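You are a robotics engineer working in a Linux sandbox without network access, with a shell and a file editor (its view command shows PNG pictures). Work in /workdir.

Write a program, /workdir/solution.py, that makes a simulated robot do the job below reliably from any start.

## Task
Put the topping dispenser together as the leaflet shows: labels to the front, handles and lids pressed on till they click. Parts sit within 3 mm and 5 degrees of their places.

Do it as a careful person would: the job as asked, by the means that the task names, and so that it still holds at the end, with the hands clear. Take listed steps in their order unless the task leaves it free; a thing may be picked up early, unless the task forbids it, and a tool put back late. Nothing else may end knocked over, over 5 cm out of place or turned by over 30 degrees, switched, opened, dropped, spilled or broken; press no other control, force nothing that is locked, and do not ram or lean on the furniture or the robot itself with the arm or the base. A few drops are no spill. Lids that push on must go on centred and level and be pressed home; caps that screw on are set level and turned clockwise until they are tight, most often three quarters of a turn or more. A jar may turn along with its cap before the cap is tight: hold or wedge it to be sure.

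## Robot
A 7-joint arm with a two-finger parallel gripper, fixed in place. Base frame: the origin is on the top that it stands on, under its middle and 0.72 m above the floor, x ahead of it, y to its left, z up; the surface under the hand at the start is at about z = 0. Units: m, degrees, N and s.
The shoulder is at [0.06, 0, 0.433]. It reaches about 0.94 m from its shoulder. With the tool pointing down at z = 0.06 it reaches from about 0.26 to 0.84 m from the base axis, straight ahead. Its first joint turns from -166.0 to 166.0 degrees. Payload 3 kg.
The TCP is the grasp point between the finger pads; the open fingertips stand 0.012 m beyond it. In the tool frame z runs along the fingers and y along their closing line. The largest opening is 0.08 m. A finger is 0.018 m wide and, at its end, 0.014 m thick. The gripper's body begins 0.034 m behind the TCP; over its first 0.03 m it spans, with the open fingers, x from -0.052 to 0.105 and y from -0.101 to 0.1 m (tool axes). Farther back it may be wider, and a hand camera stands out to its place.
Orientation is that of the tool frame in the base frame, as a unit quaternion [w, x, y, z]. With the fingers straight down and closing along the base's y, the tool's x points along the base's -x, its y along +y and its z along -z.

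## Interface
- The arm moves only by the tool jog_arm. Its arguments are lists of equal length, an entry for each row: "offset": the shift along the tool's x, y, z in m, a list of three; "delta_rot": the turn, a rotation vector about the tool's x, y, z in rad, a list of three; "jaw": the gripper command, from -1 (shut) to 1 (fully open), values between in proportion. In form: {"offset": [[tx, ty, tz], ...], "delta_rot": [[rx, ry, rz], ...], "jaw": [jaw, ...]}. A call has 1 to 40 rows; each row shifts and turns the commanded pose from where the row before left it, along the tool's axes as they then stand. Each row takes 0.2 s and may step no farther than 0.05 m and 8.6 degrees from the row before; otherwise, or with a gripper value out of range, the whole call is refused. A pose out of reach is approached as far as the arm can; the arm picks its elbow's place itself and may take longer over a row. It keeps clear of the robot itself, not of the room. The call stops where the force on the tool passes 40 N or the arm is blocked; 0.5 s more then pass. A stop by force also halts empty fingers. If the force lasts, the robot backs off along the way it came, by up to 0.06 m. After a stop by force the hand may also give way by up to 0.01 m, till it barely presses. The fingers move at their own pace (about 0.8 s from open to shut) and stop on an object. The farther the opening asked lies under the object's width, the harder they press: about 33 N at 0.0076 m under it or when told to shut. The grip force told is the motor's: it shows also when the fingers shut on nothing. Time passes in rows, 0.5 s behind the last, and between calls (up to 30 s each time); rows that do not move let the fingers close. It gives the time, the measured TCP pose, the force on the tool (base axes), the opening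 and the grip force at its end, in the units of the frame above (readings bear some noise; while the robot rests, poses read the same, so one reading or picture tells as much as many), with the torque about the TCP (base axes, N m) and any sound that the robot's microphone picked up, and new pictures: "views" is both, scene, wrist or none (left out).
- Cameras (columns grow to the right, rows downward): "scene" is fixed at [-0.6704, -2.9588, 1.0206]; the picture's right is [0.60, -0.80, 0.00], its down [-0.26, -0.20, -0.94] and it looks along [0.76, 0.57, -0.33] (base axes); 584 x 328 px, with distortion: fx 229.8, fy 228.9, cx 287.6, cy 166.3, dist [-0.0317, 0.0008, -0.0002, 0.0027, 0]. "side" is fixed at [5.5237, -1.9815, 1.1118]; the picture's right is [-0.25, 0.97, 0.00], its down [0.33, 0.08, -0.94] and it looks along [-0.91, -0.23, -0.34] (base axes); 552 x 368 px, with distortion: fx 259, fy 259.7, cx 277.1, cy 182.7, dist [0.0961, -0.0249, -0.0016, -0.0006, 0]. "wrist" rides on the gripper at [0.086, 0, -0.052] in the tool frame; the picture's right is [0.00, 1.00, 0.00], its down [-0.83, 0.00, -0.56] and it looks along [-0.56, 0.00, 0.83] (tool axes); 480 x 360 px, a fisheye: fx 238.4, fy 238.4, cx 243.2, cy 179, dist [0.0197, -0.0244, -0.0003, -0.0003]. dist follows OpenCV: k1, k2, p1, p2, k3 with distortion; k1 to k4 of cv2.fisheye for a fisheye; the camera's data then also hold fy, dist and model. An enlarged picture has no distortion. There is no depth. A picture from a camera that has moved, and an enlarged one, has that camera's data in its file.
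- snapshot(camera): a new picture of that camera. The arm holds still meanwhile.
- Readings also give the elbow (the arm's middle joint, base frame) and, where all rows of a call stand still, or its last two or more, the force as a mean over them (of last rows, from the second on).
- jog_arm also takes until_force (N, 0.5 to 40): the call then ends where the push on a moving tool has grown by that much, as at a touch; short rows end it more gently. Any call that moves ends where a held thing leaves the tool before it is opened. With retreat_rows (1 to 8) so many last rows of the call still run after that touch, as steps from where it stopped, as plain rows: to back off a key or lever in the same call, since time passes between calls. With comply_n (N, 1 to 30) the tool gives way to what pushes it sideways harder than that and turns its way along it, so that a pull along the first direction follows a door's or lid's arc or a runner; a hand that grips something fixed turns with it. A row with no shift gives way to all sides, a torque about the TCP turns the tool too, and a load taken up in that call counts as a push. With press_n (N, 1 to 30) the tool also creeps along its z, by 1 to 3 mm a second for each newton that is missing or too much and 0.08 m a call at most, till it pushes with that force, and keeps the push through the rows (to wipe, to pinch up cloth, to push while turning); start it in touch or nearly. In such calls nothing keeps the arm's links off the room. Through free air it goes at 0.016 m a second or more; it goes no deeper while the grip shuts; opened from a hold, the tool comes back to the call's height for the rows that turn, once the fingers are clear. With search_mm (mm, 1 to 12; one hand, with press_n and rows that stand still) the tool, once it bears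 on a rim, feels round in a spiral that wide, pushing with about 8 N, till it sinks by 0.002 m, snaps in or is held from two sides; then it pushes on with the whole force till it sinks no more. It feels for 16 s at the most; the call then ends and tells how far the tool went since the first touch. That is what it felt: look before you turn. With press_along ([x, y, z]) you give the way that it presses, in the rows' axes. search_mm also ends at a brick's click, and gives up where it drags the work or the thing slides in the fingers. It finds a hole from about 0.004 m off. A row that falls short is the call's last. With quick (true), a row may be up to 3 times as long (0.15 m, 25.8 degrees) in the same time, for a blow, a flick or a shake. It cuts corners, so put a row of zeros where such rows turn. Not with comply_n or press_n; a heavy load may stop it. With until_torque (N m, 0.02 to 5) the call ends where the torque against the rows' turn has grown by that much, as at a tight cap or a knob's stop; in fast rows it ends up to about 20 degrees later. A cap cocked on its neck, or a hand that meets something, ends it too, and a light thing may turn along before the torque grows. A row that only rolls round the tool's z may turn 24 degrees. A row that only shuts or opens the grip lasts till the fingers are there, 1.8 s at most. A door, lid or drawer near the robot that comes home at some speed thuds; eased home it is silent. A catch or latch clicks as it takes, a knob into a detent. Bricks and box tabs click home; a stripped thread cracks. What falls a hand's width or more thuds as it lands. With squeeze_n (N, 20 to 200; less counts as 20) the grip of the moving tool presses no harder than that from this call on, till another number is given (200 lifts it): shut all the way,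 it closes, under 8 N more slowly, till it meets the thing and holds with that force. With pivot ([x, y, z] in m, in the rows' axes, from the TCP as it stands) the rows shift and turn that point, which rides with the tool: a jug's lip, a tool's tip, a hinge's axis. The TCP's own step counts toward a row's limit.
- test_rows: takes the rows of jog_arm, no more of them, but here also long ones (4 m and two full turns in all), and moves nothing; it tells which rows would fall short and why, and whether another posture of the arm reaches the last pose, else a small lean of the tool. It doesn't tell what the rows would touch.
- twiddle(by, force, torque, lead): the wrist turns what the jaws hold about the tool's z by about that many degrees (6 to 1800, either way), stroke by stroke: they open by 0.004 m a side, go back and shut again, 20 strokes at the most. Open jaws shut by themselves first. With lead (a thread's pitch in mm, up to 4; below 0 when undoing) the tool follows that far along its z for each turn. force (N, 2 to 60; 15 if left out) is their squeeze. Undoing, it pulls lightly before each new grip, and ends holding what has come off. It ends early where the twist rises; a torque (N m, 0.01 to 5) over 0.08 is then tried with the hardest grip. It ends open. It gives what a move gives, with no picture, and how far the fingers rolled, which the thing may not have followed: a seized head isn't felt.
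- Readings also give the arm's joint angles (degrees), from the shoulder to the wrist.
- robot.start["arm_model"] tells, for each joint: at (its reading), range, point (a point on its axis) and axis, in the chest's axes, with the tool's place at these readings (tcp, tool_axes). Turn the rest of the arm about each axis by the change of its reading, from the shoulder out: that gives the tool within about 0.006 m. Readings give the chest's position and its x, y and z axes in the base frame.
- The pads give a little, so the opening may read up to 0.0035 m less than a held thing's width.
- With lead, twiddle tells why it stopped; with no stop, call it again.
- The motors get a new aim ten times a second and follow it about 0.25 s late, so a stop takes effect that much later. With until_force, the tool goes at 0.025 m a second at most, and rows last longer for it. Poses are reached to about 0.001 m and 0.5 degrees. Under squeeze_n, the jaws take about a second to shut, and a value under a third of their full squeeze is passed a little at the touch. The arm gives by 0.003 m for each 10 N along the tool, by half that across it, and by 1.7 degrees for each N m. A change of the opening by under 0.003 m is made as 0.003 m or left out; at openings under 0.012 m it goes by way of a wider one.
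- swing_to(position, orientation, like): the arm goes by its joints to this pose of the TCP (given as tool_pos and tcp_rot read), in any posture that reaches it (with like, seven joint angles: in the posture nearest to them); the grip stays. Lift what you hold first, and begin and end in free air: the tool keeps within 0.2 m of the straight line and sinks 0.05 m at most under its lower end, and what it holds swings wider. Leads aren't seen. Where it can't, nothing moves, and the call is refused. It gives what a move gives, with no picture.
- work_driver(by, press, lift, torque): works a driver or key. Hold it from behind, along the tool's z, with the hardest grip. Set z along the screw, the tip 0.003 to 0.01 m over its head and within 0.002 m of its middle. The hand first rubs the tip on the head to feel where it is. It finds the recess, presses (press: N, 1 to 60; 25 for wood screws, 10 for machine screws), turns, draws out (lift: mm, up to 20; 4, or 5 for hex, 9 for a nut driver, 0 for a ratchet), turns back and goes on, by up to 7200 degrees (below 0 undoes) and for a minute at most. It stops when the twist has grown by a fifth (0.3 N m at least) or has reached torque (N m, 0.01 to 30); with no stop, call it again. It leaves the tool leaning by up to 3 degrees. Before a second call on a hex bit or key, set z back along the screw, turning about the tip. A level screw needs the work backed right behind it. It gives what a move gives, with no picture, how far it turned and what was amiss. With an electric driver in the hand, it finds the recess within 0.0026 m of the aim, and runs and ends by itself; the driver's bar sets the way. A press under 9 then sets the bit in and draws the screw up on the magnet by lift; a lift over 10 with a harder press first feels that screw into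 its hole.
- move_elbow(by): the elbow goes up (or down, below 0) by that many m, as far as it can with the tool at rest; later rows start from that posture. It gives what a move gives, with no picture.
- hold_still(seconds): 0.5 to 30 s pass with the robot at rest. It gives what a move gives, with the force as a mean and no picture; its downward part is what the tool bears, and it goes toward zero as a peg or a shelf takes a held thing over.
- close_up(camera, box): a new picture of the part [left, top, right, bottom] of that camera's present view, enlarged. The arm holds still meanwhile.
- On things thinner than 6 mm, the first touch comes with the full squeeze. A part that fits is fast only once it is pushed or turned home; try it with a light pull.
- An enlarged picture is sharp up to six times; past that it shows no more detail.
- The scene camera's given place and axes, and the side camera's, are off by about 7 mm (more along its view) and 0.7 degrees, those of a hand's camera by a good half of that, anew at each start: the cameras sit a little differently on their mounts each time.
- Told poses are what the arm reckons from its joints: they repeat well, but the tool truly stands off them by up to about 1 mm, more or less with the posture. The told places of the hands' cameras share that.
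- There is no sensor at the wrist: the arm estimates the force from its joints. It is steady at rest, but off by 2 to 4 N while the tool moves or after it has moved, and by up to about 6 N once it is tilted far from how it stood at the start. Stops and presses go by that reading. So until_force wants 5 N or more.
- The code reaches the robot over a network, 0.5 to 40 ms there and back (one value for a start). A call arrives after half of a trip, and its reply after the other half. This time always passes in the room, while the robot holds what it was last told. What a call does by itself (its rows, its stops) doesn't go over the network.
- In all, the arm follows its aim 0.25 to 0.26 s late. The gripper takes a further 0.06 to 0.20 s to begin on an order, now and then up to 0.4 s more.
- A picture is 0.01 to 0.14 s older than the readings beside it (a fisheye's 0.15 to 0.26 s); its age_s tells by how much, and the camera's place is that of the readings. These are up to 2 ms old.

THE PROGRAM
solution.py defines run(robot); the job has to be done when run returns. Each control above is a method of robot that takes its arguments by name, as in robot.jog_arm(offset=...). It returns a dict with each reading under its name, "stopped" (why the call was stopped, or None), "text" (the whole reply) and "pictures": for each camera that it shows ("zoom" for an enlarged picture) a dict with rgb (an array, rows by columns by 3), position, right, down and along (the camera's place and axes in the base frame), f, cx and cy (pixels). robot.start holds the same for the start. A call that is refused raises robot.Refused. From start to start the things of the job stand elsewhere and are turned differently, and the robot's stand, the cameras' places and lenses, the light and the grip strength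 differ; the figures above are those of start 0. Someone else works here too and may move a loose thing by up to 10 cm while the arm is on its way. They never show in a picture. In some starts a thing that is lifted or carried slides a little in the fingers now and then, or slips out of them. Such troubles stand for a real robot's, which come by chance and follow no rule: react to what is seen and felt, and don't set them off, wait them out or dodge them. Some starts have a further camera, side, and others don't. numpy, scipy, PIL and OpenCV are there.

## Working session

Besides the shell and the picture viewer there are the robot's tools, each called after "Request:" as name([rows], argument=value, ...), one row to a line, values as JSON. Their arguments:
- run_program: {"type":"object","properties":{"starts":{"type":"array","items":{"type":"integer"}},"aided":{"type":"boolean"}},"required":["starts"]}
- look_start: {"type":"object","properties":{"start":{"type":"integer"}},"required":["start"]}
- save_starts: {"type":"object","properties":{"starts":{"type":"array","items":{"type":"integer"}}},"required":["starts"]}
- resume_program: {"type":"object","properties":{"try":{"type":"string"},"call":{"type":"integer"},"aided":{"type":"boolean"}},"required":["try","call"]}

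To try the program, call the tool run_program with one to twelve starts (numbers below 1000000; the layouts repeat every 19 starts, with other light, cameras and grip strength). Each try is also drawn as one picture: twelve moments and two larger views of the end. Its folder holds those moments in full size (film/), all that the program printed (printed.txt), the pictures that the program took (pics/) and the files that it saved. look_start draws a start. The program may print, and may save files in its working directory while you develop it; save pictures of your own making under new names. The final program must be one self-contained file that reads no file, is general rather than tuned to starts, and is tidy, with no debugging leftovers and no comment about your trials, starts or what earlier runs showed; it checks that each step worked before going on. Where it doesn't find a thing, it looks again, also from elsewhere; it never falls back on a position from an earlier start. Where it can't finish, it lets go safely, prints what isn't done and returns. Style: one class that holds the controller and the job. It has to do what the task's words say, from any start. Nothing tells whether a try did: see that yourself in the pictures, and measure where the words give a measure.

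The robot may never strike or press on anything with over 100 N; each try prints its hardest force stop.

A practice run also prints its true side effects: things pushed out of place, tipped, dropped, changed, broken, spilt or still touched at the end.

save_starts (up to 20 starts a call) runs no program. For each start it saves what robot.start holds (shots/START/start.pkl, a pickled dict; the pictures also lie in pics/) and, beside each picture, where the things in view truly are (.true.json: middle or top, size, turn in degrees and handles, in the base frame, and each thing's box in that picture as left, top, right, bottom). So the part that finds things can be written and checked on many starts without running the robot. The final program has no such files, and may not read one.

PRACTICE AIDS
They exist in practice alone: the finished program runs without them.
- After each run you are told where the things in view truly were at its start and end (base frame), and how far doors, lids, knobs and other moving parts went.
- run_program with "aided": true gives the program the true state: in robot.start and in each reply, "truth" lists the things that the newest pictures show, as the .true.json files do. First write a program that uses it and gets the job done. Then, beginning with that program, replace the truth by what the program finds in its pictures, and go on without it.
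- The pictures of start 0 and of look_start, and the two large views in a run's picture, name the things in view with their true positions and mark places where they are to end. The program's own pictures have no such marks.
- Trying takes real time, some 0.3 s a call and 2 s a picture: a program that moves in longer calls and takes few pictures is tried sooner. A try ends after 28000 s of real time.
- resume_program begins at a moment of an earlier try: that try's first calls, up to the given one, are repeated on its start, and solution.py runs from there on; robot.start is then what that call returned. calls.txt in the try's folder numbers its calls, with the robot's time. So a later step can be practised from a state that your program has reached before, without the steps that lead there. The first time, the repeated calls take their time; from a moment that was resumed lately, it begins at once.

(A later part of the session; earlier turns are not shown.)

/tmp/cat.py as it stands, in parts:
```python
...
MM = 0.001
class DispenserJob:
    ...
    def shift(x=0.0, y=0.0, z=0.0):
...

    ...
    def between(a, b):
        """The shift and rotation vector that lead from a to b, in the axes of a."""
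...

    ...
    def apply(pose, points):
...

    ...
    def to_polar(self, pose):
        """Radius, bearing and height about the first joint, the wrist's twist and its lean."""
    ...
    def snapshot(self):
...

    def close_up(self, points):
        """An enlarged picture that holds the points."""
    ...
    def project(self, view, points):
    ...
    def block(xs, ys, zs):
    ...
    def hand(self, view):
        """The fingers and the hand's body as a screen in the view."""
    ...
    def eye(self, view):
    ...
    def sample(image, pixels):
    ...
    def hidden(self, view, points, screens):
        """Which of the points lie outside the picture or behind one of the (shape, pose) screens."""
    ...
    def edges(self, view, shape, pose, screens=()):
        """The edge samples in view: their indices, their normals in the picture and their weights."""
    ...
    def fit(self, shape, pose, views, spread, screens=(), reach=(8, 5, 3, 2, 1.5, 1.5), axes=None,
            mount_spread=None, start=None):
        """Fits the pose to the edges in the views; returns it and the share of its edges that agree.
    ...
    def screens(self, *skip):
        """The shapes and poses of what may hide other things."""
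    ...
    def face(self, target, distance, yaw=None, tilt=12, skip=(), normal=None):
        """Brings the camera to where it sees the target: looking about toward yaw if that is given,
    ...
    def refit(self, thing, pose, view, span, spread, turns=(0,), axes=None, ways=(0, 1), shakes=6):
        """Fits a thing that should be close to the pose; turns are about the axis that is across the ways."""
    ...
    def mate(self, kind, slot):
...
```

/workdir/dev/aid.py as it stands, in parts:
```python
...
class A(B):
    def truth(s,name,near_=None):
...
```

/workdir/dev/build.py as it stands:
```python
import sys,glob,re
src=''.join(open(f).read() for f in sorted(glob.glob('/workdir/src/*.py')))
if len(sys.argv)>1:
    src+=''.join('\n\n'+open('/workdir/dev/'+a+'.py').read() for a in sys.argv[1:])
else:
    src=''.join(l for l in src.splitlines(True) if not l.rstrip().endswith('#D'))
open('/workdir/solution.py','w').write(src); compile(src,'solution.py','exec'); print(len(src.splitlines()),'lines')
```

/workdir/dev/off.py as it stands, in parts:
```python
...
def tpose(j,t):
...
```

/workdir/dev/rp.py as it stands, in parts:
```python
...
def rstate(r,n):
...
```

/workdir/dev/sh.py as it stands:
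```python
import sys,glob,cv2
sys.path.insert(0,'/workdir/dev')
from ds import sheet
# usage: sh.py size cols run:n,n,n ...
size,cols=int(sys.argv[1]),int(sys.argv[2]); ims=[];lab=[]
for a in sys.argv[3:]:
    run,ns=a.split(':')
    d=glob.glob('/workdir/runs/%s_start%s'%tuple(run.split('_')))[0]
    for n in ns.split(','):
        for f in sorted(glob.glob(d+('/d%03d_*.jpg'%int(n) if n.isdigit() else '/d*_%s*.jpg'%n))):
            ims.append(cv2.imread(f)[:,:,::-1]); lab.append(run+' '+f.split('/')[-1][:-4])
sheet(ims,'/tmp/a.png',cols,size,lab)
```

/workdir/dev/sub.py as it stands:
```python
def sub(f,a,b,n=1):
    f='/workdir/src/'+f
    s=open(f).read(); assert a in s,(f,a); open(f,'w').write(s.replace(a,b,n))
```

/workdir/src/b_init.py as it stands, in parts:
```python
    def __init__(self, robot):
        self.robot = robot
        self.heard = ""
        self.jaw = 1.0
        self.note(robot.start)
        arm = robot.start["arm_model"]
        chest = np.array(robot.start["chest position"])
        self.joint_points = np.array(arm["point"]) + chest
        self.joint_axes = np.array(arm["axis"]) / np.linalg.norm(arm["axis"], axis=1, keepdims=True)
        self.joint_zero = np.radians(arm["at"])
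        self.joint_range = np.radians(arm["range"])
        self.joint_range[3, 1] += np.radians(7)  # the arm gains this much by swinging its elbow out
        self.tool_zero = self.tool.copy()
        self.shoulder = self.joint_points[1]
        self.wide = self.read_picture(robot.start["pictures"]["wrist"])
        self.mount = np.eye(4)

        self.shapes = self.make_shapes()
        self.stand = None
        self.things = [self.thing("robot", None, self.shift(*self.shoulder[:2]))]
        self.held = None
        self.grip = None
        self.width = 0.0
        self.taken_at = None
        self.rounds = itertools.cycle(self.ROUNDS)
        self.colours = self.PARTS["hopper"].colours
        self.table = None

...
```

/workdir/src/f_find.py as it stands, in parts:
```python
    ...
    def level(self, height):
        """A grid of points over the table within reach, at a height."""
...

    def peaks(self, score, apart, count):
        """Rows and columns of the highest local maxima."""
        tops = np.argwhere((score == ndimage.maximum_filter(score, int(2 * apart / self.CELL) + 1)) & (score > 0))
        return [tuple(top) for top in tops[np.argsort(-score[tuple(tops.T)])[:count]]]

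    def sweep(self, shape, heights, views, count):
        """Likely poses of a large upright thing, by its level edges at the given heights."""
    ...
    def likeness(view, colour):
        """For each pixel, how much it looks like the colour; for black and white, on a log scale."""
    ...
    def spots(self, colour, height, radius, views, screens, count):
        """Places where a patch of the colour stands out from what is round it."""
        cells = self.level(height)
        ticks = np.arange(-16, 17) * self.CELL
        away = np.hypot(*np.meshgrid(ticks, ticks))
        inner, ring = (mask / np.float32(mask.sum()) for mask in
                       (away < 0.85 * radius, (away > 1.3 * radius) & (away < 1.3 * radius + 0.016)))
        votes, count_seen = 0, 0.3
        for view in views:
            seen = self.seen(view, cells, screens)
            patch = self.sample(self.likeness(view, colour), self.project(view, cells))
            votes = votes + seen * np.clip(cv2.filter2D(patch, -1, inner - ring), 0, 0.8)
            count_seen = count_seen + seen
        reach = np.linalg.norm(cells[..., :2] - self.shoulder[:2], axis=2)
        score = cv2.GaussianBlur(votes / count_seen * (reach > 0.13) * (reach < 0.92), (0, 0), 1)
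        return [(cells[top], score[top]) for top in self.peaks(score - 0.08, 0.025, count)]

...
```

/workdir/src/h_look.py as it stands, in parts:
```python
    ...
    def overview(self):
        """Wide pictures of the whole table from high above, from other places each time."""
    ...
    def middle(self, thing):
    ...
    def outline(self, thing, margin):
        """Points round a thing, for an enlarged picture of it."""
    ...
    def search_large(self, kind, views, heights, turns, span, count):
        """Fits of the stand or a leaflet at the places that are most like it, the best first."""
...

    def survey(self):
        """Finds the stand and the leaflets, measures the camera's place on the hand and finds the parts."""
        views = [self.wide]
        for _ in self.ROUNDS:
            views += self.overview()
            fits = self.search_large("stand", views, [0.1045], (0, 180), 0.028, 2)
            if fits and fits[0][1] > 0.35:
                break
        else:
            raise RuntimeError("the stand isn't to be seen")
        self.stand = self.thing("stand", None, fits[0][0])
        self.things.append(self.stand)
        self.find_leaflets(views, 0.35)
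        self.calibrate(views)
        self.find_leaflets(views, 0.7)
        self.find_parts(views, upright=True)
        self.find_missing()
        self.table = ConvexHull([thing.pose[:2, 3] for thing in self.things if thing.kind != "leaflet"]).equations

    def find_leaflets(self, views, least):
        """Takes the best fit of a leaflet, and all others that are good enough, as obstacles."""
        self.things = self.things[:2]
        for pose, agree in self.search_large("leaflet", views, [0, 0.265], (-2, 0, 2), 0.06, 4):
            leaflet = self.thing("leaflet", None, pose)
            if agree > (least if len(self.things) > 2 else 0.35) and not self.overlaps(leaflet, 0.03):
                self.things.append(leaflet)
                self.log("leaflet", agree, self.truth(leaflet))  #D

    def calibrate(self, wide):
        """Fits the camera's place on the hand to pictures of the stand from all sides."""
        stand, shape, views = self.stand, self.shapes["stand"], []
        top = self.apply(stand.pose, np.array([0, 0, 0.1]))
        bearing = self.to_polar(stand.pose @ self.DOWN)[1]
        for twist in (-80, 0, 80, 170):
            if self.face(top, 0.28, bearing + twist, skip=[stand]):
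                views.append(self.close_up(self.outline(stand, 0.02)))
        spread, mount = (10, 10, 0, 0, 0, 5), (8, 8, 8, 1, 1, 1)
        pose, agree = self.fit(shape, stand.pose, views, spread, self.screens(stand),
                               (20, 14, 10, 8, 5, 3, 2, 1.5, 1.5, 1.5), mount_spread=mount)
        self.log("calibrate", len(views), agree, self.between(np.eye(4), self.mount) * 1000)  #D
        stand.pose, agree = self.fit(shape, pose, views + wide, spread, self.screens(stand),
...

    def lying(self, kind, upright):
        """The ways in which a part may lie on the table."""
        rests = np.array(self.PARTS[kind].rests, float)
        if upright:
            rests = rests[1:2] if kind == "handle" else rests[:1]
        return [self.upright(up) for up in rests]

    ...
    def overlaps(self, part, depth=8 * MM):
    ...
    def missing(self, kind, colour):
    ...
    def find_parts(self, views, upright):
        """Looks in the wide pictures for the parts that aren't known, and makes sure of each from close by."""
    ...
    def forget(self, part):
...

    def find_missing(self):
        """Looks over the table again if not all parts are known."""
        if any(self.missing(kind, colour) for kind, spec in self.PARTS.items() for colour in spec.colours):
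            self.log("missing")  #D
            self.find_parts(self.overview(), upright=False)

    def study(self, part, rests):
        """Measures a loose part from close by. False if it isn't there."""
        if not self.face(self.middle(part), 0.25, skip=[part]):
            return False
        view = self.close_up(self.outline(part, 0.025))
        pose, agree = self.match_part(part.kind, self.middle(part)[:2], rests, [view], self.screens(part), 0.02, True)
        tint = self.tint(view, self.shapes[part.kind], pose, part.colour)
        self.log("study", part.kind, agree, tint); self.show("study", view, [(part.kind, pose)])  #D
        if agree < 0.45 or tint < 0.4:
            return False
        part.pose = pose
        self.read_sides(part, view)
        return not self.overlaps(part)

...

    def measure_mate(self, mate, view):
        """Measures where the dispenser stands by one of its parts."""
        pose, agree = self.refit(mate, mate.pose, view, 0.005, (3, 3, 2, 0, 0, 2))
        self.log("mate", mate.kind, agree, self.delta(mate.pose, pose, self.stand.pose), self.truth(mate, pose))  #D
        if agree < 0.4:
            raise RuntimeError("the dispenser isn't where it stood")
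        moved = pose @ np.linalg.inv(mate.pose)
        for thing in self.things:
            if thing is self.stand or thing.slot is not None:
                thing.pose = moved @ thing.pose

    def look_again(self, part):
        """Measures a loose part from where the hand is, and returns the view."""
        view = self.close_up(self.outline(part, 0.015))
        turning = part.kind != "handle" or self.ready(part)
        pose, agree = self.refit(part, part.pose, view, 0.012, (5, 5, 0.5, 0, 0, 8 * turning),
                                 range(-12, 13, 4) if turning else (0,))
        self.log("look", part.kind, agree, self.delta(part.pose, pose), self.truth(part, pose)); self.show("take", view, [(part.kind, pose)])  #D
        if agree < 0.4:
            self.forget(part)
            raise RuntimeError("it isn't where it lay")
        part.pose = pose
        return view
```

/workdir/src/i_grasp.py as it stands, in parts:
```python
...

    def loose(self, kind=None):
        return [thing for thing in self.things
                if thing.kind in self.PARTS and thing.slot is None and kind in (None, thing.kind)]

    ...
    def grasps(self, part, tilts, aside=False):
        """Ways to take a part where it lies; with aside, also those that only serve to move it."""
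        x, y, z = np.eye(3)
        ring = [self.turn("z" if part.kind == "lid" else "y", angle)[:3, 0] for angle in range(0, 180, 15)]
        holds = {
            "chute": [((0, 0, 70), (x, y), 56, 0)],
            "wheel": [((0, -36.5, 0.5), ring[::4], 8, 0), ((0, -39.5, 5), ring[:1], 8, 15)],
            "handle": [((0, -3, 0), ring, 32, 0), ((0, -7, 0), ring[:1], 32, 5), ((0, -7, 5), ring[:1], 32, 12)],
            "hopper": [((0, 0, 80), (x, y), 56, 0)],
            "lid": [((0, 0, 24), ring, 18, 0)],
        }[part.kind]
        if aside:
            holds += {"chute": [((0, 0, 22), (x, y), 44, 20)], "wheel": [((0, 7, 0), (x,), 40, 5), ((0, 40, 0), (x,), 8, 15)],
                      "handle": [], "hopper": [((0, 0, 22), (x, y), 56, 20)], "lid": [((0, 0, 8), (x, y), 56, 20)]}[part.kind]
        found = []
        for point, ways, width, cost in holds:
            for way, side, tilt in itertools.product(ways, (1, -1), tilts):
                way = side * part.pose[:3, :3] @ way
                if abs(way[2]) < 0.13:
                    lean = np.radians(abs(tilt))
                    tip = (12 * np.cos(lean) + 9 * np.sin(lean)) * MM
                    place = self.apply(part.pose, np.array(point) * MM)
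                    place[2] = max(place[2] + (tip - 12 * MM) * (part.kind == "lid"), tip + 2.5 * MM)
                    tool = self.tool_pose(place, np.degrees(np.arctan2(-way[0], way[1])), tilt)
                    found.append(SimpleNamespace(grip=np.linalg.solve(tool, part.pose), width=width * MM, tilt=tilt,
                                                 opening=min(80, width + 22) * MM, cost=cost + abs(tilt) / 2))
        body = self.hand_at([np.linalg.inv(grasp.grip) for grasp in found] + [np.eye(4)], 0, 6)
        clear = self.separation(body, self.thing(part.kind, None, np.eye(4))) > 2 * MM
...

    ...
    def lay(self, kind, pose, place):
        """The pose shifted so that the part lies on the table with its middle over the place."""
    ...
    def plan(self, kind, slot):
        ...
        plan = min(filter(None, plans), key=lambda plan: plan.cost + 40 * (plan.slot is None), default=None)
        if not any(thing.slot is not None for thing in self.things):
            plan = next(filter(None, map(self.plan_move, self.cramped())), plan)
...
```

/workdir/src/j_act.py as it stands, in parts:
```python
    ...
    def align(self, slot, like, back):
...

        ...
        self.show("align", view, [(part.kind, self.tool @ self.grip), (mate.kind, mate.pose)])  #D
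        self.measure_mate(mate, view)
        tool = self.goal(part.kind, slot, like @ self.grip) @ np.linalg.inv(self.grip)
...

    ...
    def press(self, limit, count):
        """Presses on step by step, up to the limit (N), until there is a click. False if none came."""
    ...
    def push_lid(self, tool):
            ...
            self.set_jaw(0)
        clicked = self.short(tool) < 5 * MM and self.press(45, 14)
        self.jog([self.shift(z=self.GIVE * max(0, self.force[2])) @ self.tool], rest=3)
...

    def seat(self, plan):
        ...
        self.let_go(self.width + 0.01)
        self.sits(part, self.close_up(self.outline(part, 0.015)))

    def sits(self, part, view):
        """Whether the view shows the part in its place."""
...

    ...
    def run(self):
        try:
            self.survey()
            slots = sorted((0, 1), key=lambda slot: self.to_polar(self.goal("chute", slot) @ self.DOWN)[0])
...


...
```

```bash
cd /workdir && cat > dev/t30.py <<'E'
from ih import *
R={}
for f in sorted(glob.glob('runs/0[12][09]_start*/d*_align_*.jpg')):
    r=f.split('/')[1].replace('start',''); n=int(f.split('/')[-1][1:4])
    if r=='020_0' or (r in('020_1','020_6','020_7') and n>24): continue
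    j,v,d=rstate(r,n); t=[u for u in d['truth'] if 'stand' in u['name']]
    if not t or j.held is None: continue
    T=tpose(j,t[0]); mv=T@np.linalg.inv(j.stand.pose)
    mk,mp=d['items'][1]; mate=min((u for u in j.things if u.kind==mk),key=lambda u:np.abs(u.pose-mp).sum())
    for u in j.things:
        if u is j.stand or u.slot is not None: u.pose=mv@u.pose
    w=j.edges(v,j.shapes['stand'],j.stand.pose,[*j.screens(j.stand),*j.hand(v)])[2].sum()
    p,a=j.refit(j.stand,j.stand.pose,v,0.005,(3,3,0,0,0,2))
    q,b=j.refit(mate,mate.pose,v,0.005,(3,3,1,0,0,2))
    q2,b2=j.refit(mate,mate.pose,v,0.005,(3,3,1,0,0,0))
    e1,e2,e3=err(j,j.stand.pose,p),err(j,mate.pose,q),err(j,mate.pose,q2)
    R.setdefault(j.held.kind,[]).append([w,a,*e1[[0,1,5]],b,*e2[[0,1,2,5]],b2,*e3[:3]])
    if abs(e1[5])>1 or abs(e2[5])>1.3 or a<0.5: print(r,n,j.held.kind,np.array(R[j.held.kind][-1]))
for k,E in R.items():
    E=np.array(E); print(k,len(E),'\n mean',E.mean(0),'\n std',E.std(0),'\n min',E.min(0))
E
export OMP_NUM_THREADS=1 OPENBLAS_NUM_THREADS=1; time python3 dev/t30.py
```

```text
019_10 17 chute [562.52   0.65  -1.06   0.65  -1.02   0.7   -0.41  -0.03  -0.91  -0.76   0.6   -0.22  -0.44  -0.33]
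019_10 18 chute [537.87   0.69  -0.92   0.48  -1.05   0.7   -0.54  -0.06  -0.7   -0.88   0.57  -0.23  -0.64  -0.13]
019_10 40 handle [517.25   0.76  -0.71   0.41  -0.38   0.6   -2.16   5.61   0.37  -1.62   0.69  -1.43   7.46   1.84]
019_12 34 handle [ 0.    0.   -0.86  7.02 -0.    0.4   0.85 -2.59 -0.02  0.8   0.41 -0.24 -2.2   0.04]
019_12 35 handle [ 0.    0.   -0.86  7.02 -0.    0.47  0.91 -2.56  0.22  0.31  0.52  0.24 -3.04 -1.75]
019_12 41 handle [20.84  0.   -0.86  7.02 -0.    0.45 -0.94 -2.94 -1.44  0.18  0.51 -1.13 -3.49 -2.33]
019_12 42 handle [ 0.    0.   -0.86  7.02 -0.    0.43 -1.71 -2.24  0.67 -0.06  0.44 -1.72 -2.25  0.67]
020_12 29 wheel [398.13   0.47  -5.11   1.33  -0.02   0.77   0.82   0.3   -1.14   0.1    0.77   0.78   0.3   -1.14]
020_12 41 handle [ 0.    0.   -0.86  7.02 -0.    0.89  0.79  0.88 -0.38  0.02  0.89  0.8   0.88 -0.38]
020_12 42 handle [ 0.    0.   -0.86  7.02 -0.    0.79  1.05  0.8  -0.12  0.04  0.79  1.07  0.81 -0.12]
020_12 49 handle [ 0.    0.   -0.86  7.02 -0.    0.88  0.33  0.45 -0.46  0.17  0.88  0.42  0.44 -0.48]
020_12 50 handle [ 0.    0.   -0.86  7.02  0.    0.76  0.24  0.76 -0.19  0.2   0.74  0.34  0.83 -0.11]
020_12 55 hopper [288.06   0.82  -1.59  -0.84   1.04   0.77  -0.2    0.67  -1.59   0.09   0.77  -0.22   0.7   -1.62]
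020_12 68 lid [254.09   0.81  -1.09  -0.1    1.16   0.81   0.24   0.76  -0.95   0.03   0.81   0.23   0.76  -0.94]
020_12 69 lid [302.9    0.76   2.06   0.03   1.2    0.9    0.14   0.89  -1.17  -0.04   0.9    0.14   0.89  -1.18]
020_13 75 lid [141.32   0.79  -2.08   1.84  -1.93   0.89   0.96   0.34  -0.53   0.54   0.87   1.05   0.16  -0.66]
020_13 76 lid [199.69   0.68  -1.56   0.73  -1.21   0.86   0.93   0.25  -0.46   0.5    0.83   1.05   0.08  -0.54]
020_13 77 lid [172.23   0.79  -2.65   1.9   -2.12   0.86   0.96   0.21  -0.63   0.59   0.83   1.08   0.01  -0.8 ]
020_3 45 handle [ 0.    0.   -2.42  6.64  0.    0.87  1.03  1.93  0.07 -0.14  0.87  0.95  1.89  0.02]
020_3 46 handle [ 0.    0.   -2.42  6.64  0.    0.83  0.86  2.22  0.09 -0.16  0.82  0.78  2.22  0.08]
020_3 53 handle [ 0.    0.   -2.42  6.64  0.    0.85  0.66  1.45  0.2  -0.25  0.83  0.53  1.3  -0.01]
020_3 54 handle [ 0.    0.   -2.42  6.64 -0.    0.81  0.79  2.01  0.28 -0.25  0.79  0.65  1.94  0.2 ]
020_3 71 lid [283.16   0.85   1.6    2.17   1.03   0.81   0.65   1.32  -0.63  -0.04   0.81   0.66   1.33  -0.61]
020_9 40 handle [ 0.    0.    4.26 -5.65  0.    0.87 -1.59  0.72  0.   -0.27  0.85 -1.74  0.64 -0.06]
020_9 41 handle [ 0.    0.    4.26 -5.65  0.    0.82 -1.52  0.31 -0.15 -0.27  0.74 -1.71  1.7   0.56]
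020_9 57 hopper [534.57   0.8   -0.7    0.65  -0.29   0.66  -0.68   1.1    0.21  -1.64   0.64  -1.02   0.66  -0.39]
chute 62 
 mean [798.03   0.77   0.27   0.29  -0.04   0.83   0.33   0.36  -0.67  -0.07   0.81   0.34   0.34  -0.62] 
 std [368.52   0.09   0.62   0.58   0.38   0.07   0.72   0.53   0.76   0.29   0.08   0.7    0.56   0.78] 
 min [313.18   0.55  -1.17  -0.92  -1.05   0.69  -1.18  -0.87  -2.2   -0.88   0.57  -1.16  -0.84  -2.23]
wheel 30 
 mean [671.48   0.84   0.12   0.19  -0.07   0.87   0.     0.22  -0.89  -0.2    0.82   0.07   0.37  -0.88] 
 std [121.18   0.11   1.83   0.81   0.26   0.05   0.74   0.71   0.51   0.36   0.09   0.71   0.52   0.52] 
 min [394.75   0.47  -5.11  -0.75  -0.47   0.65  -1.42  -2.29  -2.03  -0.9    0.58  -1.29  -0.56  -2.03]
handle 25 
 mean [216.     0.36  -0.45   3.    -0.14   0.74  -0.12   0.73   0.    -0.     0.72  -0.07   0.82  -0.04] 
 std [254.82   0.41   1.61   4.06   0.28   0.15   1.42   2.58   0.43   0.46   0.14   1.16   2.84   0.75] 
 min [ 0.    0.   -2.42 -5.65 -0.79  0.4  -4.14 -3.87 -1.44 -1.62  0.41 -2.79 -3.94 -2.33]
hopper 23 
 mean [389.82   0.82  -0.21   0.29  -0.05   0.79   0.07   0.54  -0.64  -0.31   0.78   0.08   0.59  -0.63] 
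 std [189.75   0.05   1.07   0.89   0.46   0.08   0.54   0.6    0.54   0.57   0.08   0.61   0.56   0.58] 
 min [126.37   0.73  -3.86  -0.95  -0.82   0.63  -0.82  -0.88  -2.04  -1.64   0.59  -1.23  -0.74  -2.04]
lid 35 
 mean [193.8    0.81  -0.19   0.63  -0.23   0.84  -0.29   0.37  -0.46  -0.19   0.81  -0.19   0.29  -0.55] 
 std [93.68  0.09  1.47  0.64  0.66  0.05  0.76  0.61  0.41  0.5   0.06  0.73  0.68  0.31] 
 min [80.3   0.63 -2.65 -0.47 -2.12  0.74 -1.4  -0.83 -1.17 -1.06  0.72 -1.32 -1.1  -1.18]
real	2m7.473s
user	2m4.931s
sys	0m1.665s
```

```bash
cd /workdir && ls runs/020_start9/ | grep align_handle; python3 dev/sh.py 400 4 020_9:align_handle 020_3:align_handle 020_12:align_handle 020_13:align_handle
```

```text
d040_align_handle.jpg
d041_align_handle.jpg
d048_align_handle.jpg
d049_align_handle.jpg
```

View /tmp/a.png

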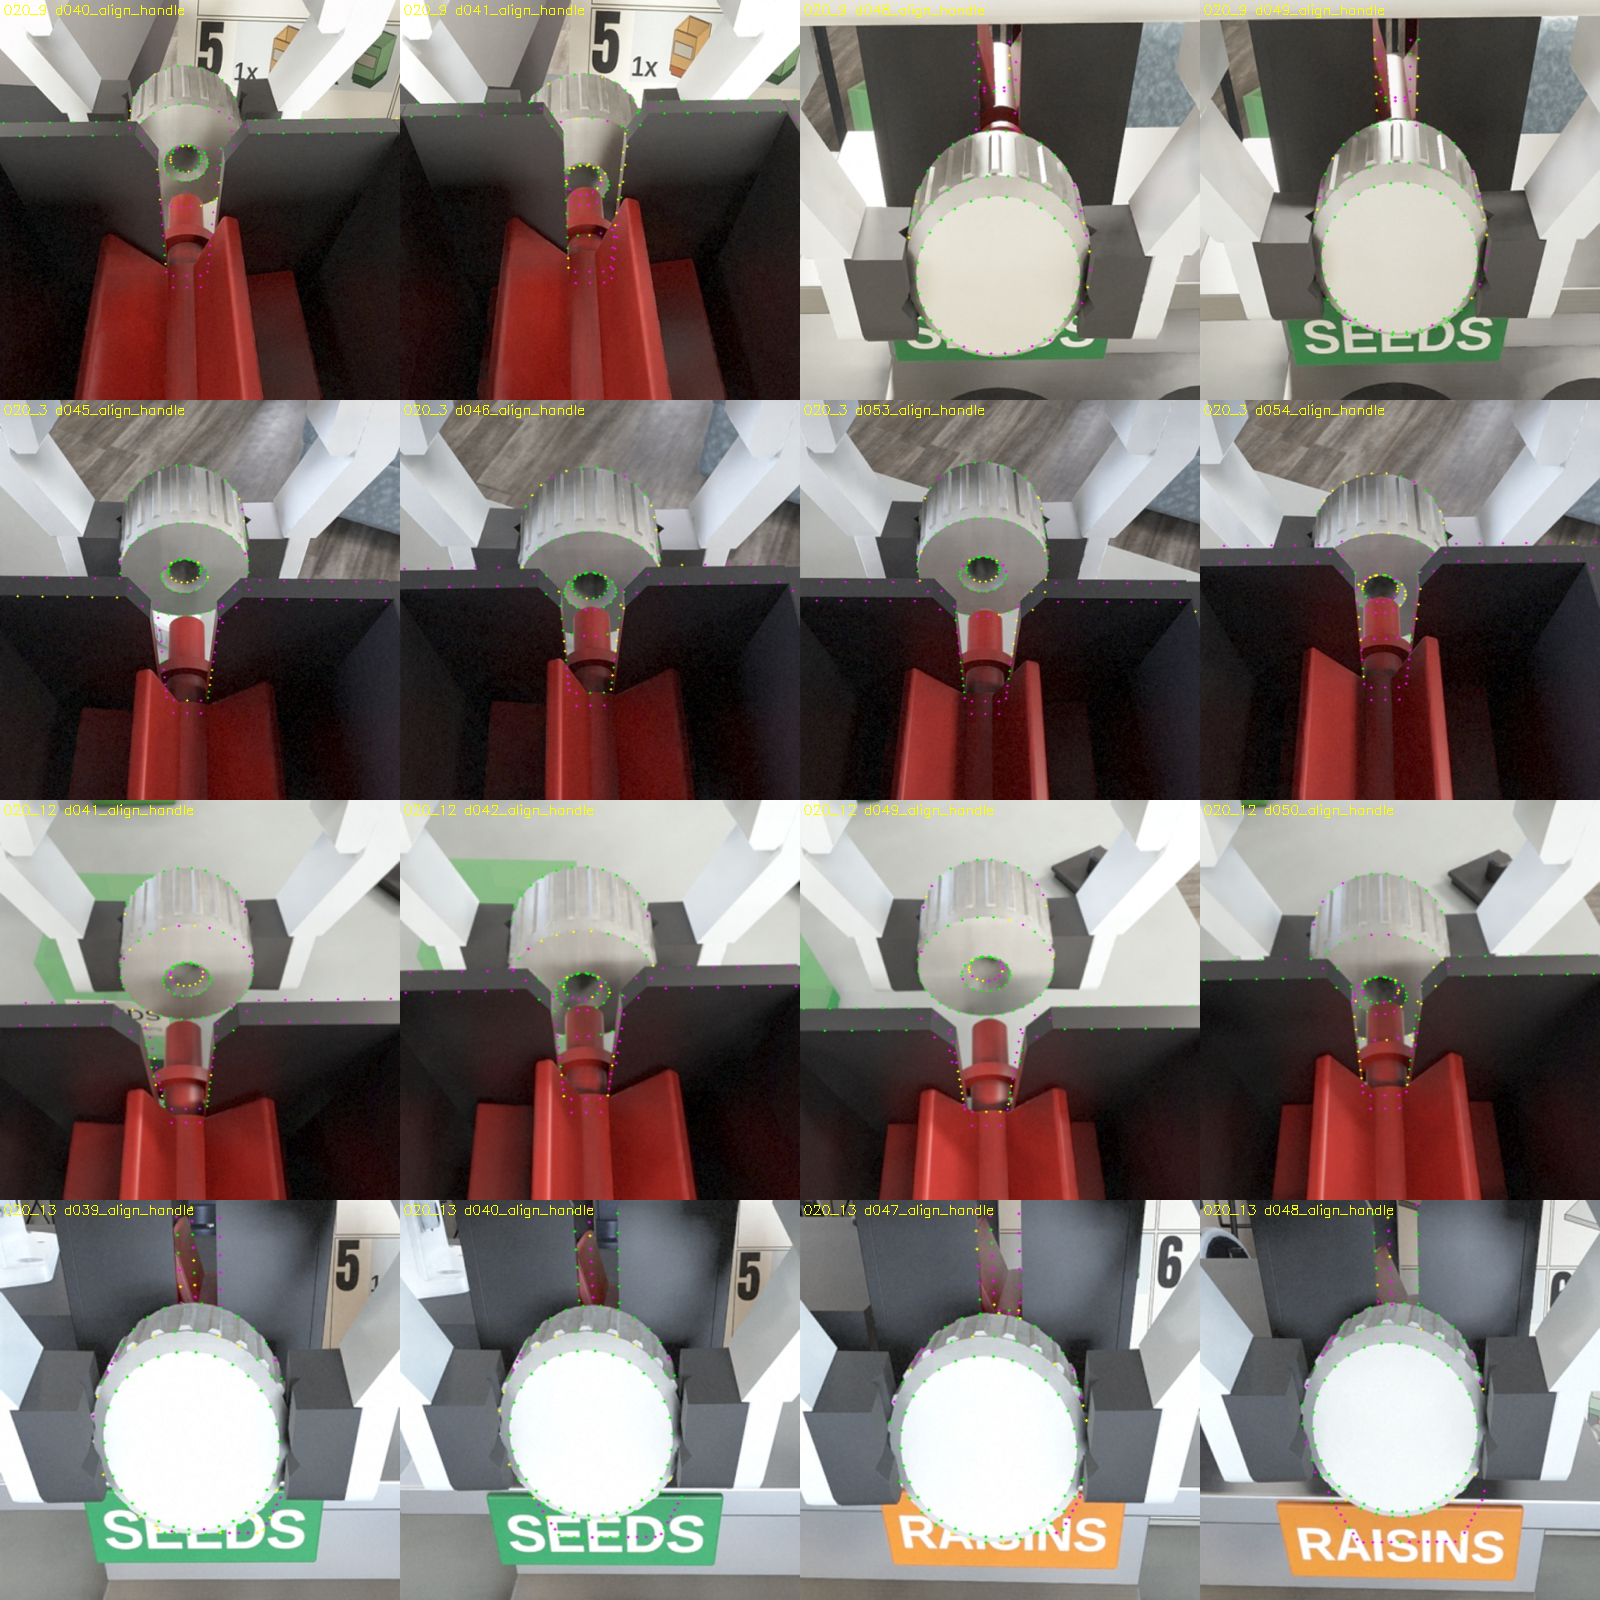

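```bash
cd /workdir && grep -h "seated " runs/020_start{1,2,3,6,7,9,12,13,18}/log.txt | awk '{print $4,$5,$6,$7,$8,$9,$10,$11,$12}' | sort | cut -c1-70 | column -c 200; python3 dev/sh.py 330 5 020_3:seated 020_13:seated
```

```text
bash: column: command not found
```

View /tmp/a.png

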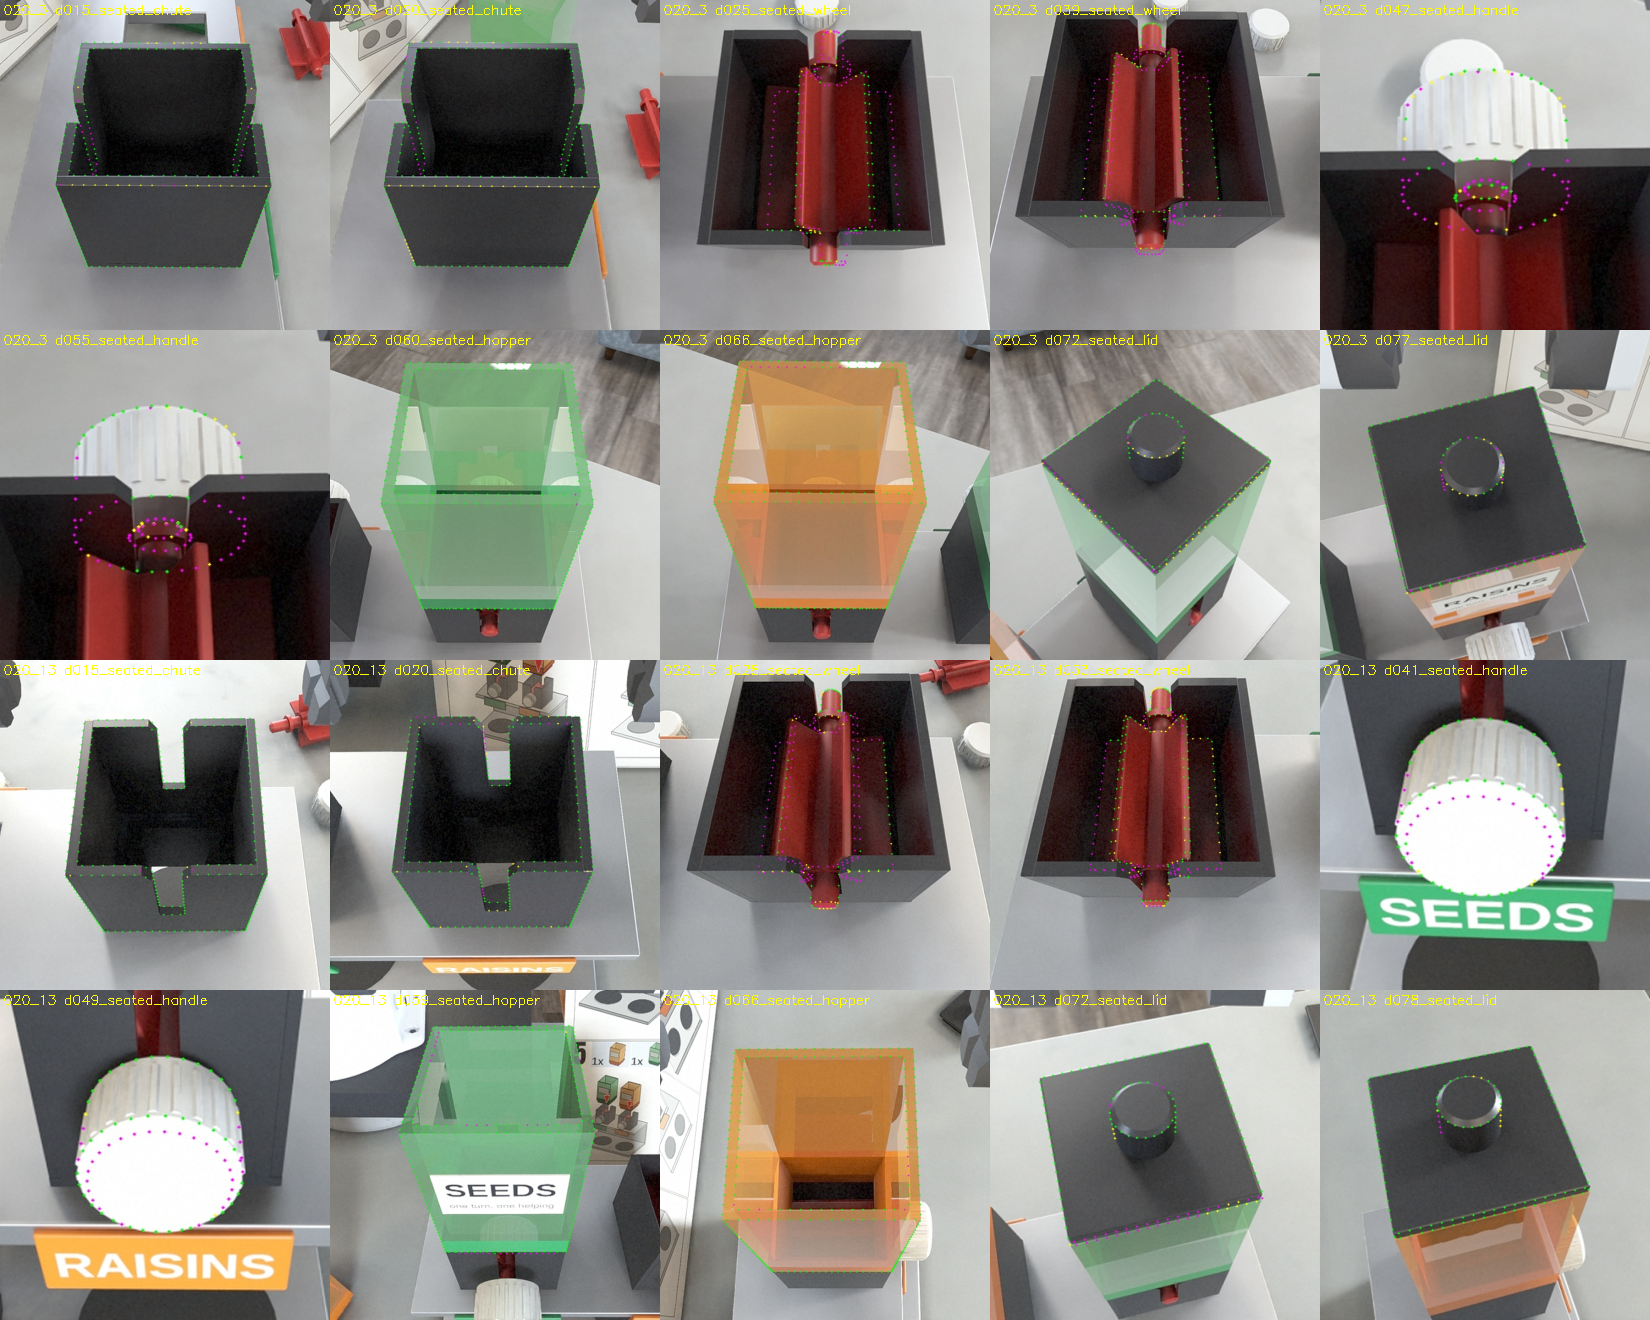

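```bash
cd /workdir && for s in 7 9 18; do echo == $s; grep -v " pic " runs/020_start$s/log.txt | grep -B5 -A14 -m1 "left the tool" | cut -c6-170; done; grep -n "left the tool" -B6 runs/020_start{7,9,18}/calls.txt | cut -c1-220
```

```text
== 7
 279 put chute [0.3 0 -0.3 0.3 -0.4 -0.1] [-0.08 -0.55 0.06]
 283 PLAN chute 0 chute fit 0 41.17 [0.376 54.94 0.143 23.42 0 0]
 290 look chute 0.877 [1.10 0.7 -0.3 -0 -0 0.1] T[0.1 -0.1 -0.4] y-0.0 t0
 294 look chute 0.825 [0.2 -0 0.2 0 0 -0.1] T[0.3 -0.1 -0.2] y-0.1 t0
 296 width 0.056 [2.15 -1.15 -0.04]
 298   * None stopped in row 7: the held thing left the tool; the commanded pose is now the measured one [2.10 -1.40 -0.5]
 298 ERROR chute 0 the arm was stopped
 300 DROPPED chute
 302 missing
 348 swing off [56.00 -1.00 -0 110.00 -1.00 83.00 -3.00] (27.30 -0.7 29.00 109.80 -0.4 82.90 -3.60)
 352 study chute 0.891 1.00
 352 found chute black 0.828 T[-0.6 -0.3 -0.5] y0.1 t0
 352 PLAN chute 0 chute fit 10 24.34 [0.376 54.94 0.143 113.42 -0 10.00]
 356 astray 25.64 (30.90 23.10 25.30 125.20 -14.40 46.90 6.60)
 362 look chute 0.883 [0.3 0 -0.1 0 0 -0] T[-0.3 -0.3 -0.7] y0.1 t0
 372 look chute 0.13 [8.80 -0.7 -0.1 0 0 12.00] T[-40.40 -65.00 -0.8] y13.0 t0
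 372 ERROR chute 0 it isn't where it lay
 375 missing
 380 REFUSED it found no way there; nothing moved
 417 swing off [22.00 2.00 -0 106.00 -1.00 87.00 -2.00] (5.10 2.60 17.70 105.80 -1.50 87.30 -1.80)
== 9
 392 seated wheel 0.406 1600.62 [3.20 0.4 -1.40 -0.6 -0.6 0.3] T[-0 1.20 -0.6] y-0.4 t90 rel[-50.10 -4.10 130.00] 0
 392 PLAN handle 1 handle move -25 83.61 [0.271 -1.71 0.021 1.71 0 47.00]
 401 look handle 0.735 [-0.1 -0.5 0.3 0 0 0] T[0.8 1.50 0.1] y71.0 t0
 410 look handle 0.838 [0.3 0.7 -0.3 0 0 0] T[1.10 2.20 -0.2] y71.0 t0
 412 width 0.0314 [1.49 -0.62 1.24]
 419   * thud the held thing left the tool; the commanded pose is now the measured one [0.4 -1.30 0.9]
 419 swing off [-1.00 13.00 -0 147.00 -1.00 68.00 -0] (19.70 11.70 -2.20 149.30 1.30 19.00 -98.20)
 419 ERROR handle 1 the arm was stopped
 420 DROPPED handle
 422 missing
 427 REFUSED it found no way there; nothing moved
 464 study handle 0.672 1.00
 464 found handle white 0.813 T[0.3 0.5 0.1] y-2.4 t89
 464 PLAN handle 1 handle fit 0 47.33 [0.323 54.16 0.134 133.48 0 -0]
 472 look handle 0.605 [1.20 -0.1 -0.1 0 0 -1.10] T[1.50 0.5 -0] y-3.5 t89
 483 look handle 0.676 [-1.00 -0.2 -1.10 0 0 3.20] T[0.5 0.3 -1.10] y-0.3 t89
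 485 width 0.031 [-1.14 -0.91 2.26]
 492 grip handle 0.837 [-0.6 -0.9 0.3 -0 -1.30 -1.30] 0.838 [-0.7 -0.9 0.3 0 -1.40 -1.30] T[0.9 1.40 -0.3] y-2.2 t89
 492 mate chute 0.858 [-0.4 0.9 0.6 0 0 0.1] T[1.10 1.50 -0.1] y-0.3 t0
 498 grip hidden 0.472
== 18
 180 seated chute 0.894 2221.01 [-0.1 0.3 -0.5 0.1 0 0.1] T[0.5 -1.40 -0.2] y-0.2 t0 rel[-49.90 3.40 119.00] 0
 180 PLAN chute 1 chute fit -10 6.85 [0.331 36.98 0.147 109.81 0 -10.00]
 187 look chute 0.868 [-0.5 -0.2 0.2 0 0 -0.1] T[0.8 -1.40 -0.6] y-0.4 t0
 197 look chute 0.825 [0.1 -0.4 -0.1 0 0 0.2] T[1.00 -1.70 -0.7] y-0.2 t0
 199 width 0.0561 [-2.20 1.13 0.31]
 203   * thud, thud stopped in row 4: the held thing left the tool; the commanded pose is now the measured one [-1.50 0.3 -1.10]
 203 ERROR chute 1 the arm was stopped
 204 DROPPED chute
 206 missing
 258 study chute 0.278 1.00
 258 found chute black 0.579 T[-182.50 -1109.10 -91.00] y48.7 t0
 274 study chute 0.214 0.478
 274 found chute black 0.425 T[-391.20 610.20 -91.00] y18.0 t0
 279 study chute 0.189 0.298
 279 found chute black 0.413 T[-396.70 618.90 -91.00] y34.9 t0
 279 ERROR chute 1 no chute is to be seen
 285 missing
 287 REFUSED it found no way there; nothing moved
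 326 swing off [15.00 0 0 109.00 0 80.00 2.00] (-0.8 -0.1 15.30 109.50 0.4 79.80 1.60)
 336 study chute 0.284 0
```

```bash
cd /workdir && python3 - <<'E'
import sys; sys.path.insert(0,'dev')
from sub import sub
sub('f_find.py','''    def peaks(self, score, apart, count):
        """Rows and columns of the highest local maxima."""
        tops = np.argwhere((score == ndimage.maximum_filter(score, int(2 * apart / self.CELL) + 1)) & (score > 0))
''','''    def peaks(self, score, apart, count):
        """Rows and columns of the highest local maxima within the arm's reach."""
        reach = np.linalg.norm(self.level(0)[..., :2] - self.shoulder[:2], axis=2)
        highest = ndimage.maximum_filter(score, int(2 * apart / self.CELL) + 1)
        tops = np.argwhere((score == highest) & (score > 0) & (reach > 0.13) & (reach < 0.84))
''')
sub('f_find.py','''        reach = np.linalg.norm(cells[..., :2] - self.shoulder[:2], axis=2)
        score = cv2.GaussianBlur(votes / count_seen * (reach > 0.13) * (reach < 0.92), (0, 0), 1)
''','''        score = cv2.GaussianBlur(votes / count_seen, (0, 0), 1)
''')
sub('b_init.py','''        self.stand = None
        self.things = [self.thing("robot", None, self.shift(*self.shoulder[:2]))]
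''','''        self.stand = self.thing("stand", None, self.shift(z=-1.0))
        self.stand_known = False
        self.things = [self.thing("robot", None, self.shift(*self.shoulder[:2])), self.stand]
''')
s=open('src/h_look.py').read()
a=s.index('    def survey('); b=s.index('    def lying(')
s=s[:a]+'''    def survey(self):
        """Finds whatever isn't known: the stand, the leaflets that stand about, and the loose parts."""
        if not self.stand_known:
            views = self.find_stand()
            self.find_leaflets(views, 0.7)
            self.find_parts(views, upright=True)
        if any(self.missing(kind, colour) for kind, spec in self.PARTS.items() for colour in spec.colours):
            self.log("missing")  #D
            self.find_parts(self.overview(), upright=False)
        if self.table is None:
            self.table = ConvexHull([thing.pose[:2, 3] for thing in self.things if thing.kind != "leaflet"]).equations

    def find_stand(self):
        """Looks for the stand from high above and makes sure of it from close by. Returns the wide pictures."""
        views = [self.snapshot()]
        for _ in self.ROUNDS:
            views += self.overview()
            for pose, agree in self.search_large("stand", views, [0.1045], (0, 180), 0.028, 3)[:2]:
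                if agree > 0.3:
                    self.move_dispenser(self.stand, pose)
                    self.find_leaflets(views, 0.35)
                    self.stand_known = self.calibrate(views)
                if self.stand_known:
                    return views
        raise RuntimeError("the stand isn't to be seen")

    def move_dispenser(self, member, pose):
        """Moves the model of the stand and all that is fitted to it, so that the member has the pose."""
        moved = pose @ np.linalg.inv(member.pose)
        for thing in self.things:
            if thing is self.stand or thing.slot is not None:
                thing.pose = moved @ thing.pose

    def find_leaflets(self, views, least):
        """Takes the best fit of a leaflet, and all others that are good enough, as obstacles."""
        self.things = [thing for thing in self.things if thing.kind != "leaflet"]
        for pose, agree in self.search_large("leaflet", views, [0, 0.265], (-2, 0, 2), 0.06, 4):
            leaflet = self.thing("leaflet", None, pose)
            if agree > (least if self.things[-1].kind == "leaflet" else 0.35) and not self.overlaps(leaflet, 0.03):
                self.things.append(leaflet)
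                self.log("leaflet", agree, self.truth(leaflet))  #D

    def calibrate(self, wide):
        """Fits the stand, and the camera's place on the hand, to pictures from all sides. False if it isn't there."""
        stand, shape, before, views = self.stand, self.shapes["stand"], self.mount, []
        top = self.apply(stand.pose, np.array([0, 0, 0.1]))
        bearing = self.to_polar(stand.pose @ self.DOWN)[1]
        for twist in (-80, 0, 80, 170):
            if self.face(top, 0.28, bearing + twist, skip=[stand, *self.assembled()]):
                views.append(self.close_up(self.outline(stand, 0.02)))
        spread, mount = (10, 10, 0, 0, 0, 5), (8, 8, 8, 1, 1, 1)
        pose, agree = self.fit(shape, stand.pose, views, spread, self.screens(stand),
                               (20, 14, 10, 8, 5, 3, 2, 1.5, 1.5, 1.5), mount_spread=mount)
        self.log("calibrate", len(views), agree, self.between(np.eye(4), self.mount) * 1000)  #D
        if agree < 0.6:
            self.mount = before
            return False
        pose, agree = self.fit(shape, pose, views + wide, spread, self.screens(stand),
                               (3, 3, 2, 2, 1.5, 1.5, 1.5), mount_spread=mount)
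        self.move_dispenser(stand, pose)
        self.log("calibrate", agree, self.between(np.eye(4), self.mount) * 1000, self.truth(stand))  #D
        self.read_strips(views + wide)
        return True

    def read_strips(self, views):
        """Reads from the coloured strips on the stand which hopper goes on which side."""
        votes = 0.0
        for view, (x, sign) in itertools.product(views, ((-50, 1), (50, -1))):
            strip = self.apply(self.stand.pose, self.block(x + np.arange(-25, 26, 5), [-40], (87, 93, 99)) * MM)
            first, second = (self.likeness(view, colour) for colour in self.colours)
            seen = ~self.hidden(view, strip, self.screens())
            votes += sign * (seen * self.sample(first - second, self.project(view, strip[None]))).sum()
        self.log("strips", votes)  #D
        if votes < 0:
            self.colours = self.colours[::-1]

'''+s[b:]
a=s.index('    def find_missing('); b=s.index('    def study(')
s=s[:a]+s[b:]
a=s.index('    def measure_mate('); b=s.index('    def look_again(')
s=s[:a]+'''    def measure_mate(self, mate, view, turning):
        """Measures where the dispenser stands by one of its parts; with turning, also how it is turned."""
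        pose = self.shift(z=-self.stand.pose[2, 3]) @ mate.pose
        pose, agree = self.refit(mate, pose, view, 0.005, (3, 3, 1, 0, 0, 2 * turning))
        self.log("mate", mate.kind, agree, self.delta(mate.pose, pose, self.stand.pose), self.truth(mate, pose))  #D
        if agree < 0.4:
            self.stand_known = False
            raise RuntimeError("the dispenser isn't where it stood")
        self.move_dispenser(mate, pose)

    def sits(self, part):
        """Whether the part is seen in its place, from where the hand is or else from a better view."""
        turns = range(0, 60, 10) if part.kind == "wheel" else (0,)
        for again in (False, True):
            if again and not self.face(self.middle(part), 0.25, skip=[part, self.mate(part.kind, part.slot)]):
                break
            view = self.close_up(self.outline(part, 0.015))
            pose, agree = self.refit(part, part.pose, view, 0.004, (2, 2, 2, 1, len(turns), 2), turns, part.pose, (0, 2), 4)
            self.log("seated", part.kind, agree, self.delta(part.pose, pose, self.stand.pose), self.truth(part, rel=True)); self.show("seated", view, [(part.kind, pose)])  #D
            if agree > 0.35:
                return True
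        return False

'''+s[b:]
s=s.replace('''        part.pose = pose
        return view''','''        part.pose = self.lay(part.kind, pose, self.apply(pose, self.shapes[part.kind].middle)[:2])
        return view''')
open('src/h_look.py','w').write(s)
sub('i_grasp.py','''    def loose(self''','''    def assembled(self):
        return [thing for thing in self.things if thing.slot is not None]

    def loose(self''')
sub('i_grasp.py','''if not any(thing.slot is not None for thing in self.things):''','''if not self.assembled():''')
sub('i_grasp.py','''"lid": [((0, 0, 24), ring, 18, 0)]''','''"lid": [((0, 0, 25.5), ring, 18, 0)]''')
s=open('src/j_act.py').read()
a=s.index('    def sits('); b=s.index('    # ----',a)
s=s[:a]+s[b:]
s=s.replace('''        self.sits(part, self.close_up(self.outline(part, 0.015)))
''','''        if not self.sits(part):
            self.forget(part)
            raise RuntimeError(f"the {part.kind} hasn't stayed in its place")
''').replace("self.measure_mate(mate, view)",'self.measure_mate(mate, view, part.kind != "handle")').replace("self.press(45, 14)","self.press(45, 18)")
s=s.replace("self.find_missing()","self.survey()")
open('src/j_act.py','w').write(s)
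E
grep -n "find_missing\|self.survey" src/*; python3 dev/build.py dbg
```

```text
src/j_act.py:169:                self.survey()
src/j_act.py:200:            self.survey()
1670 lines
```

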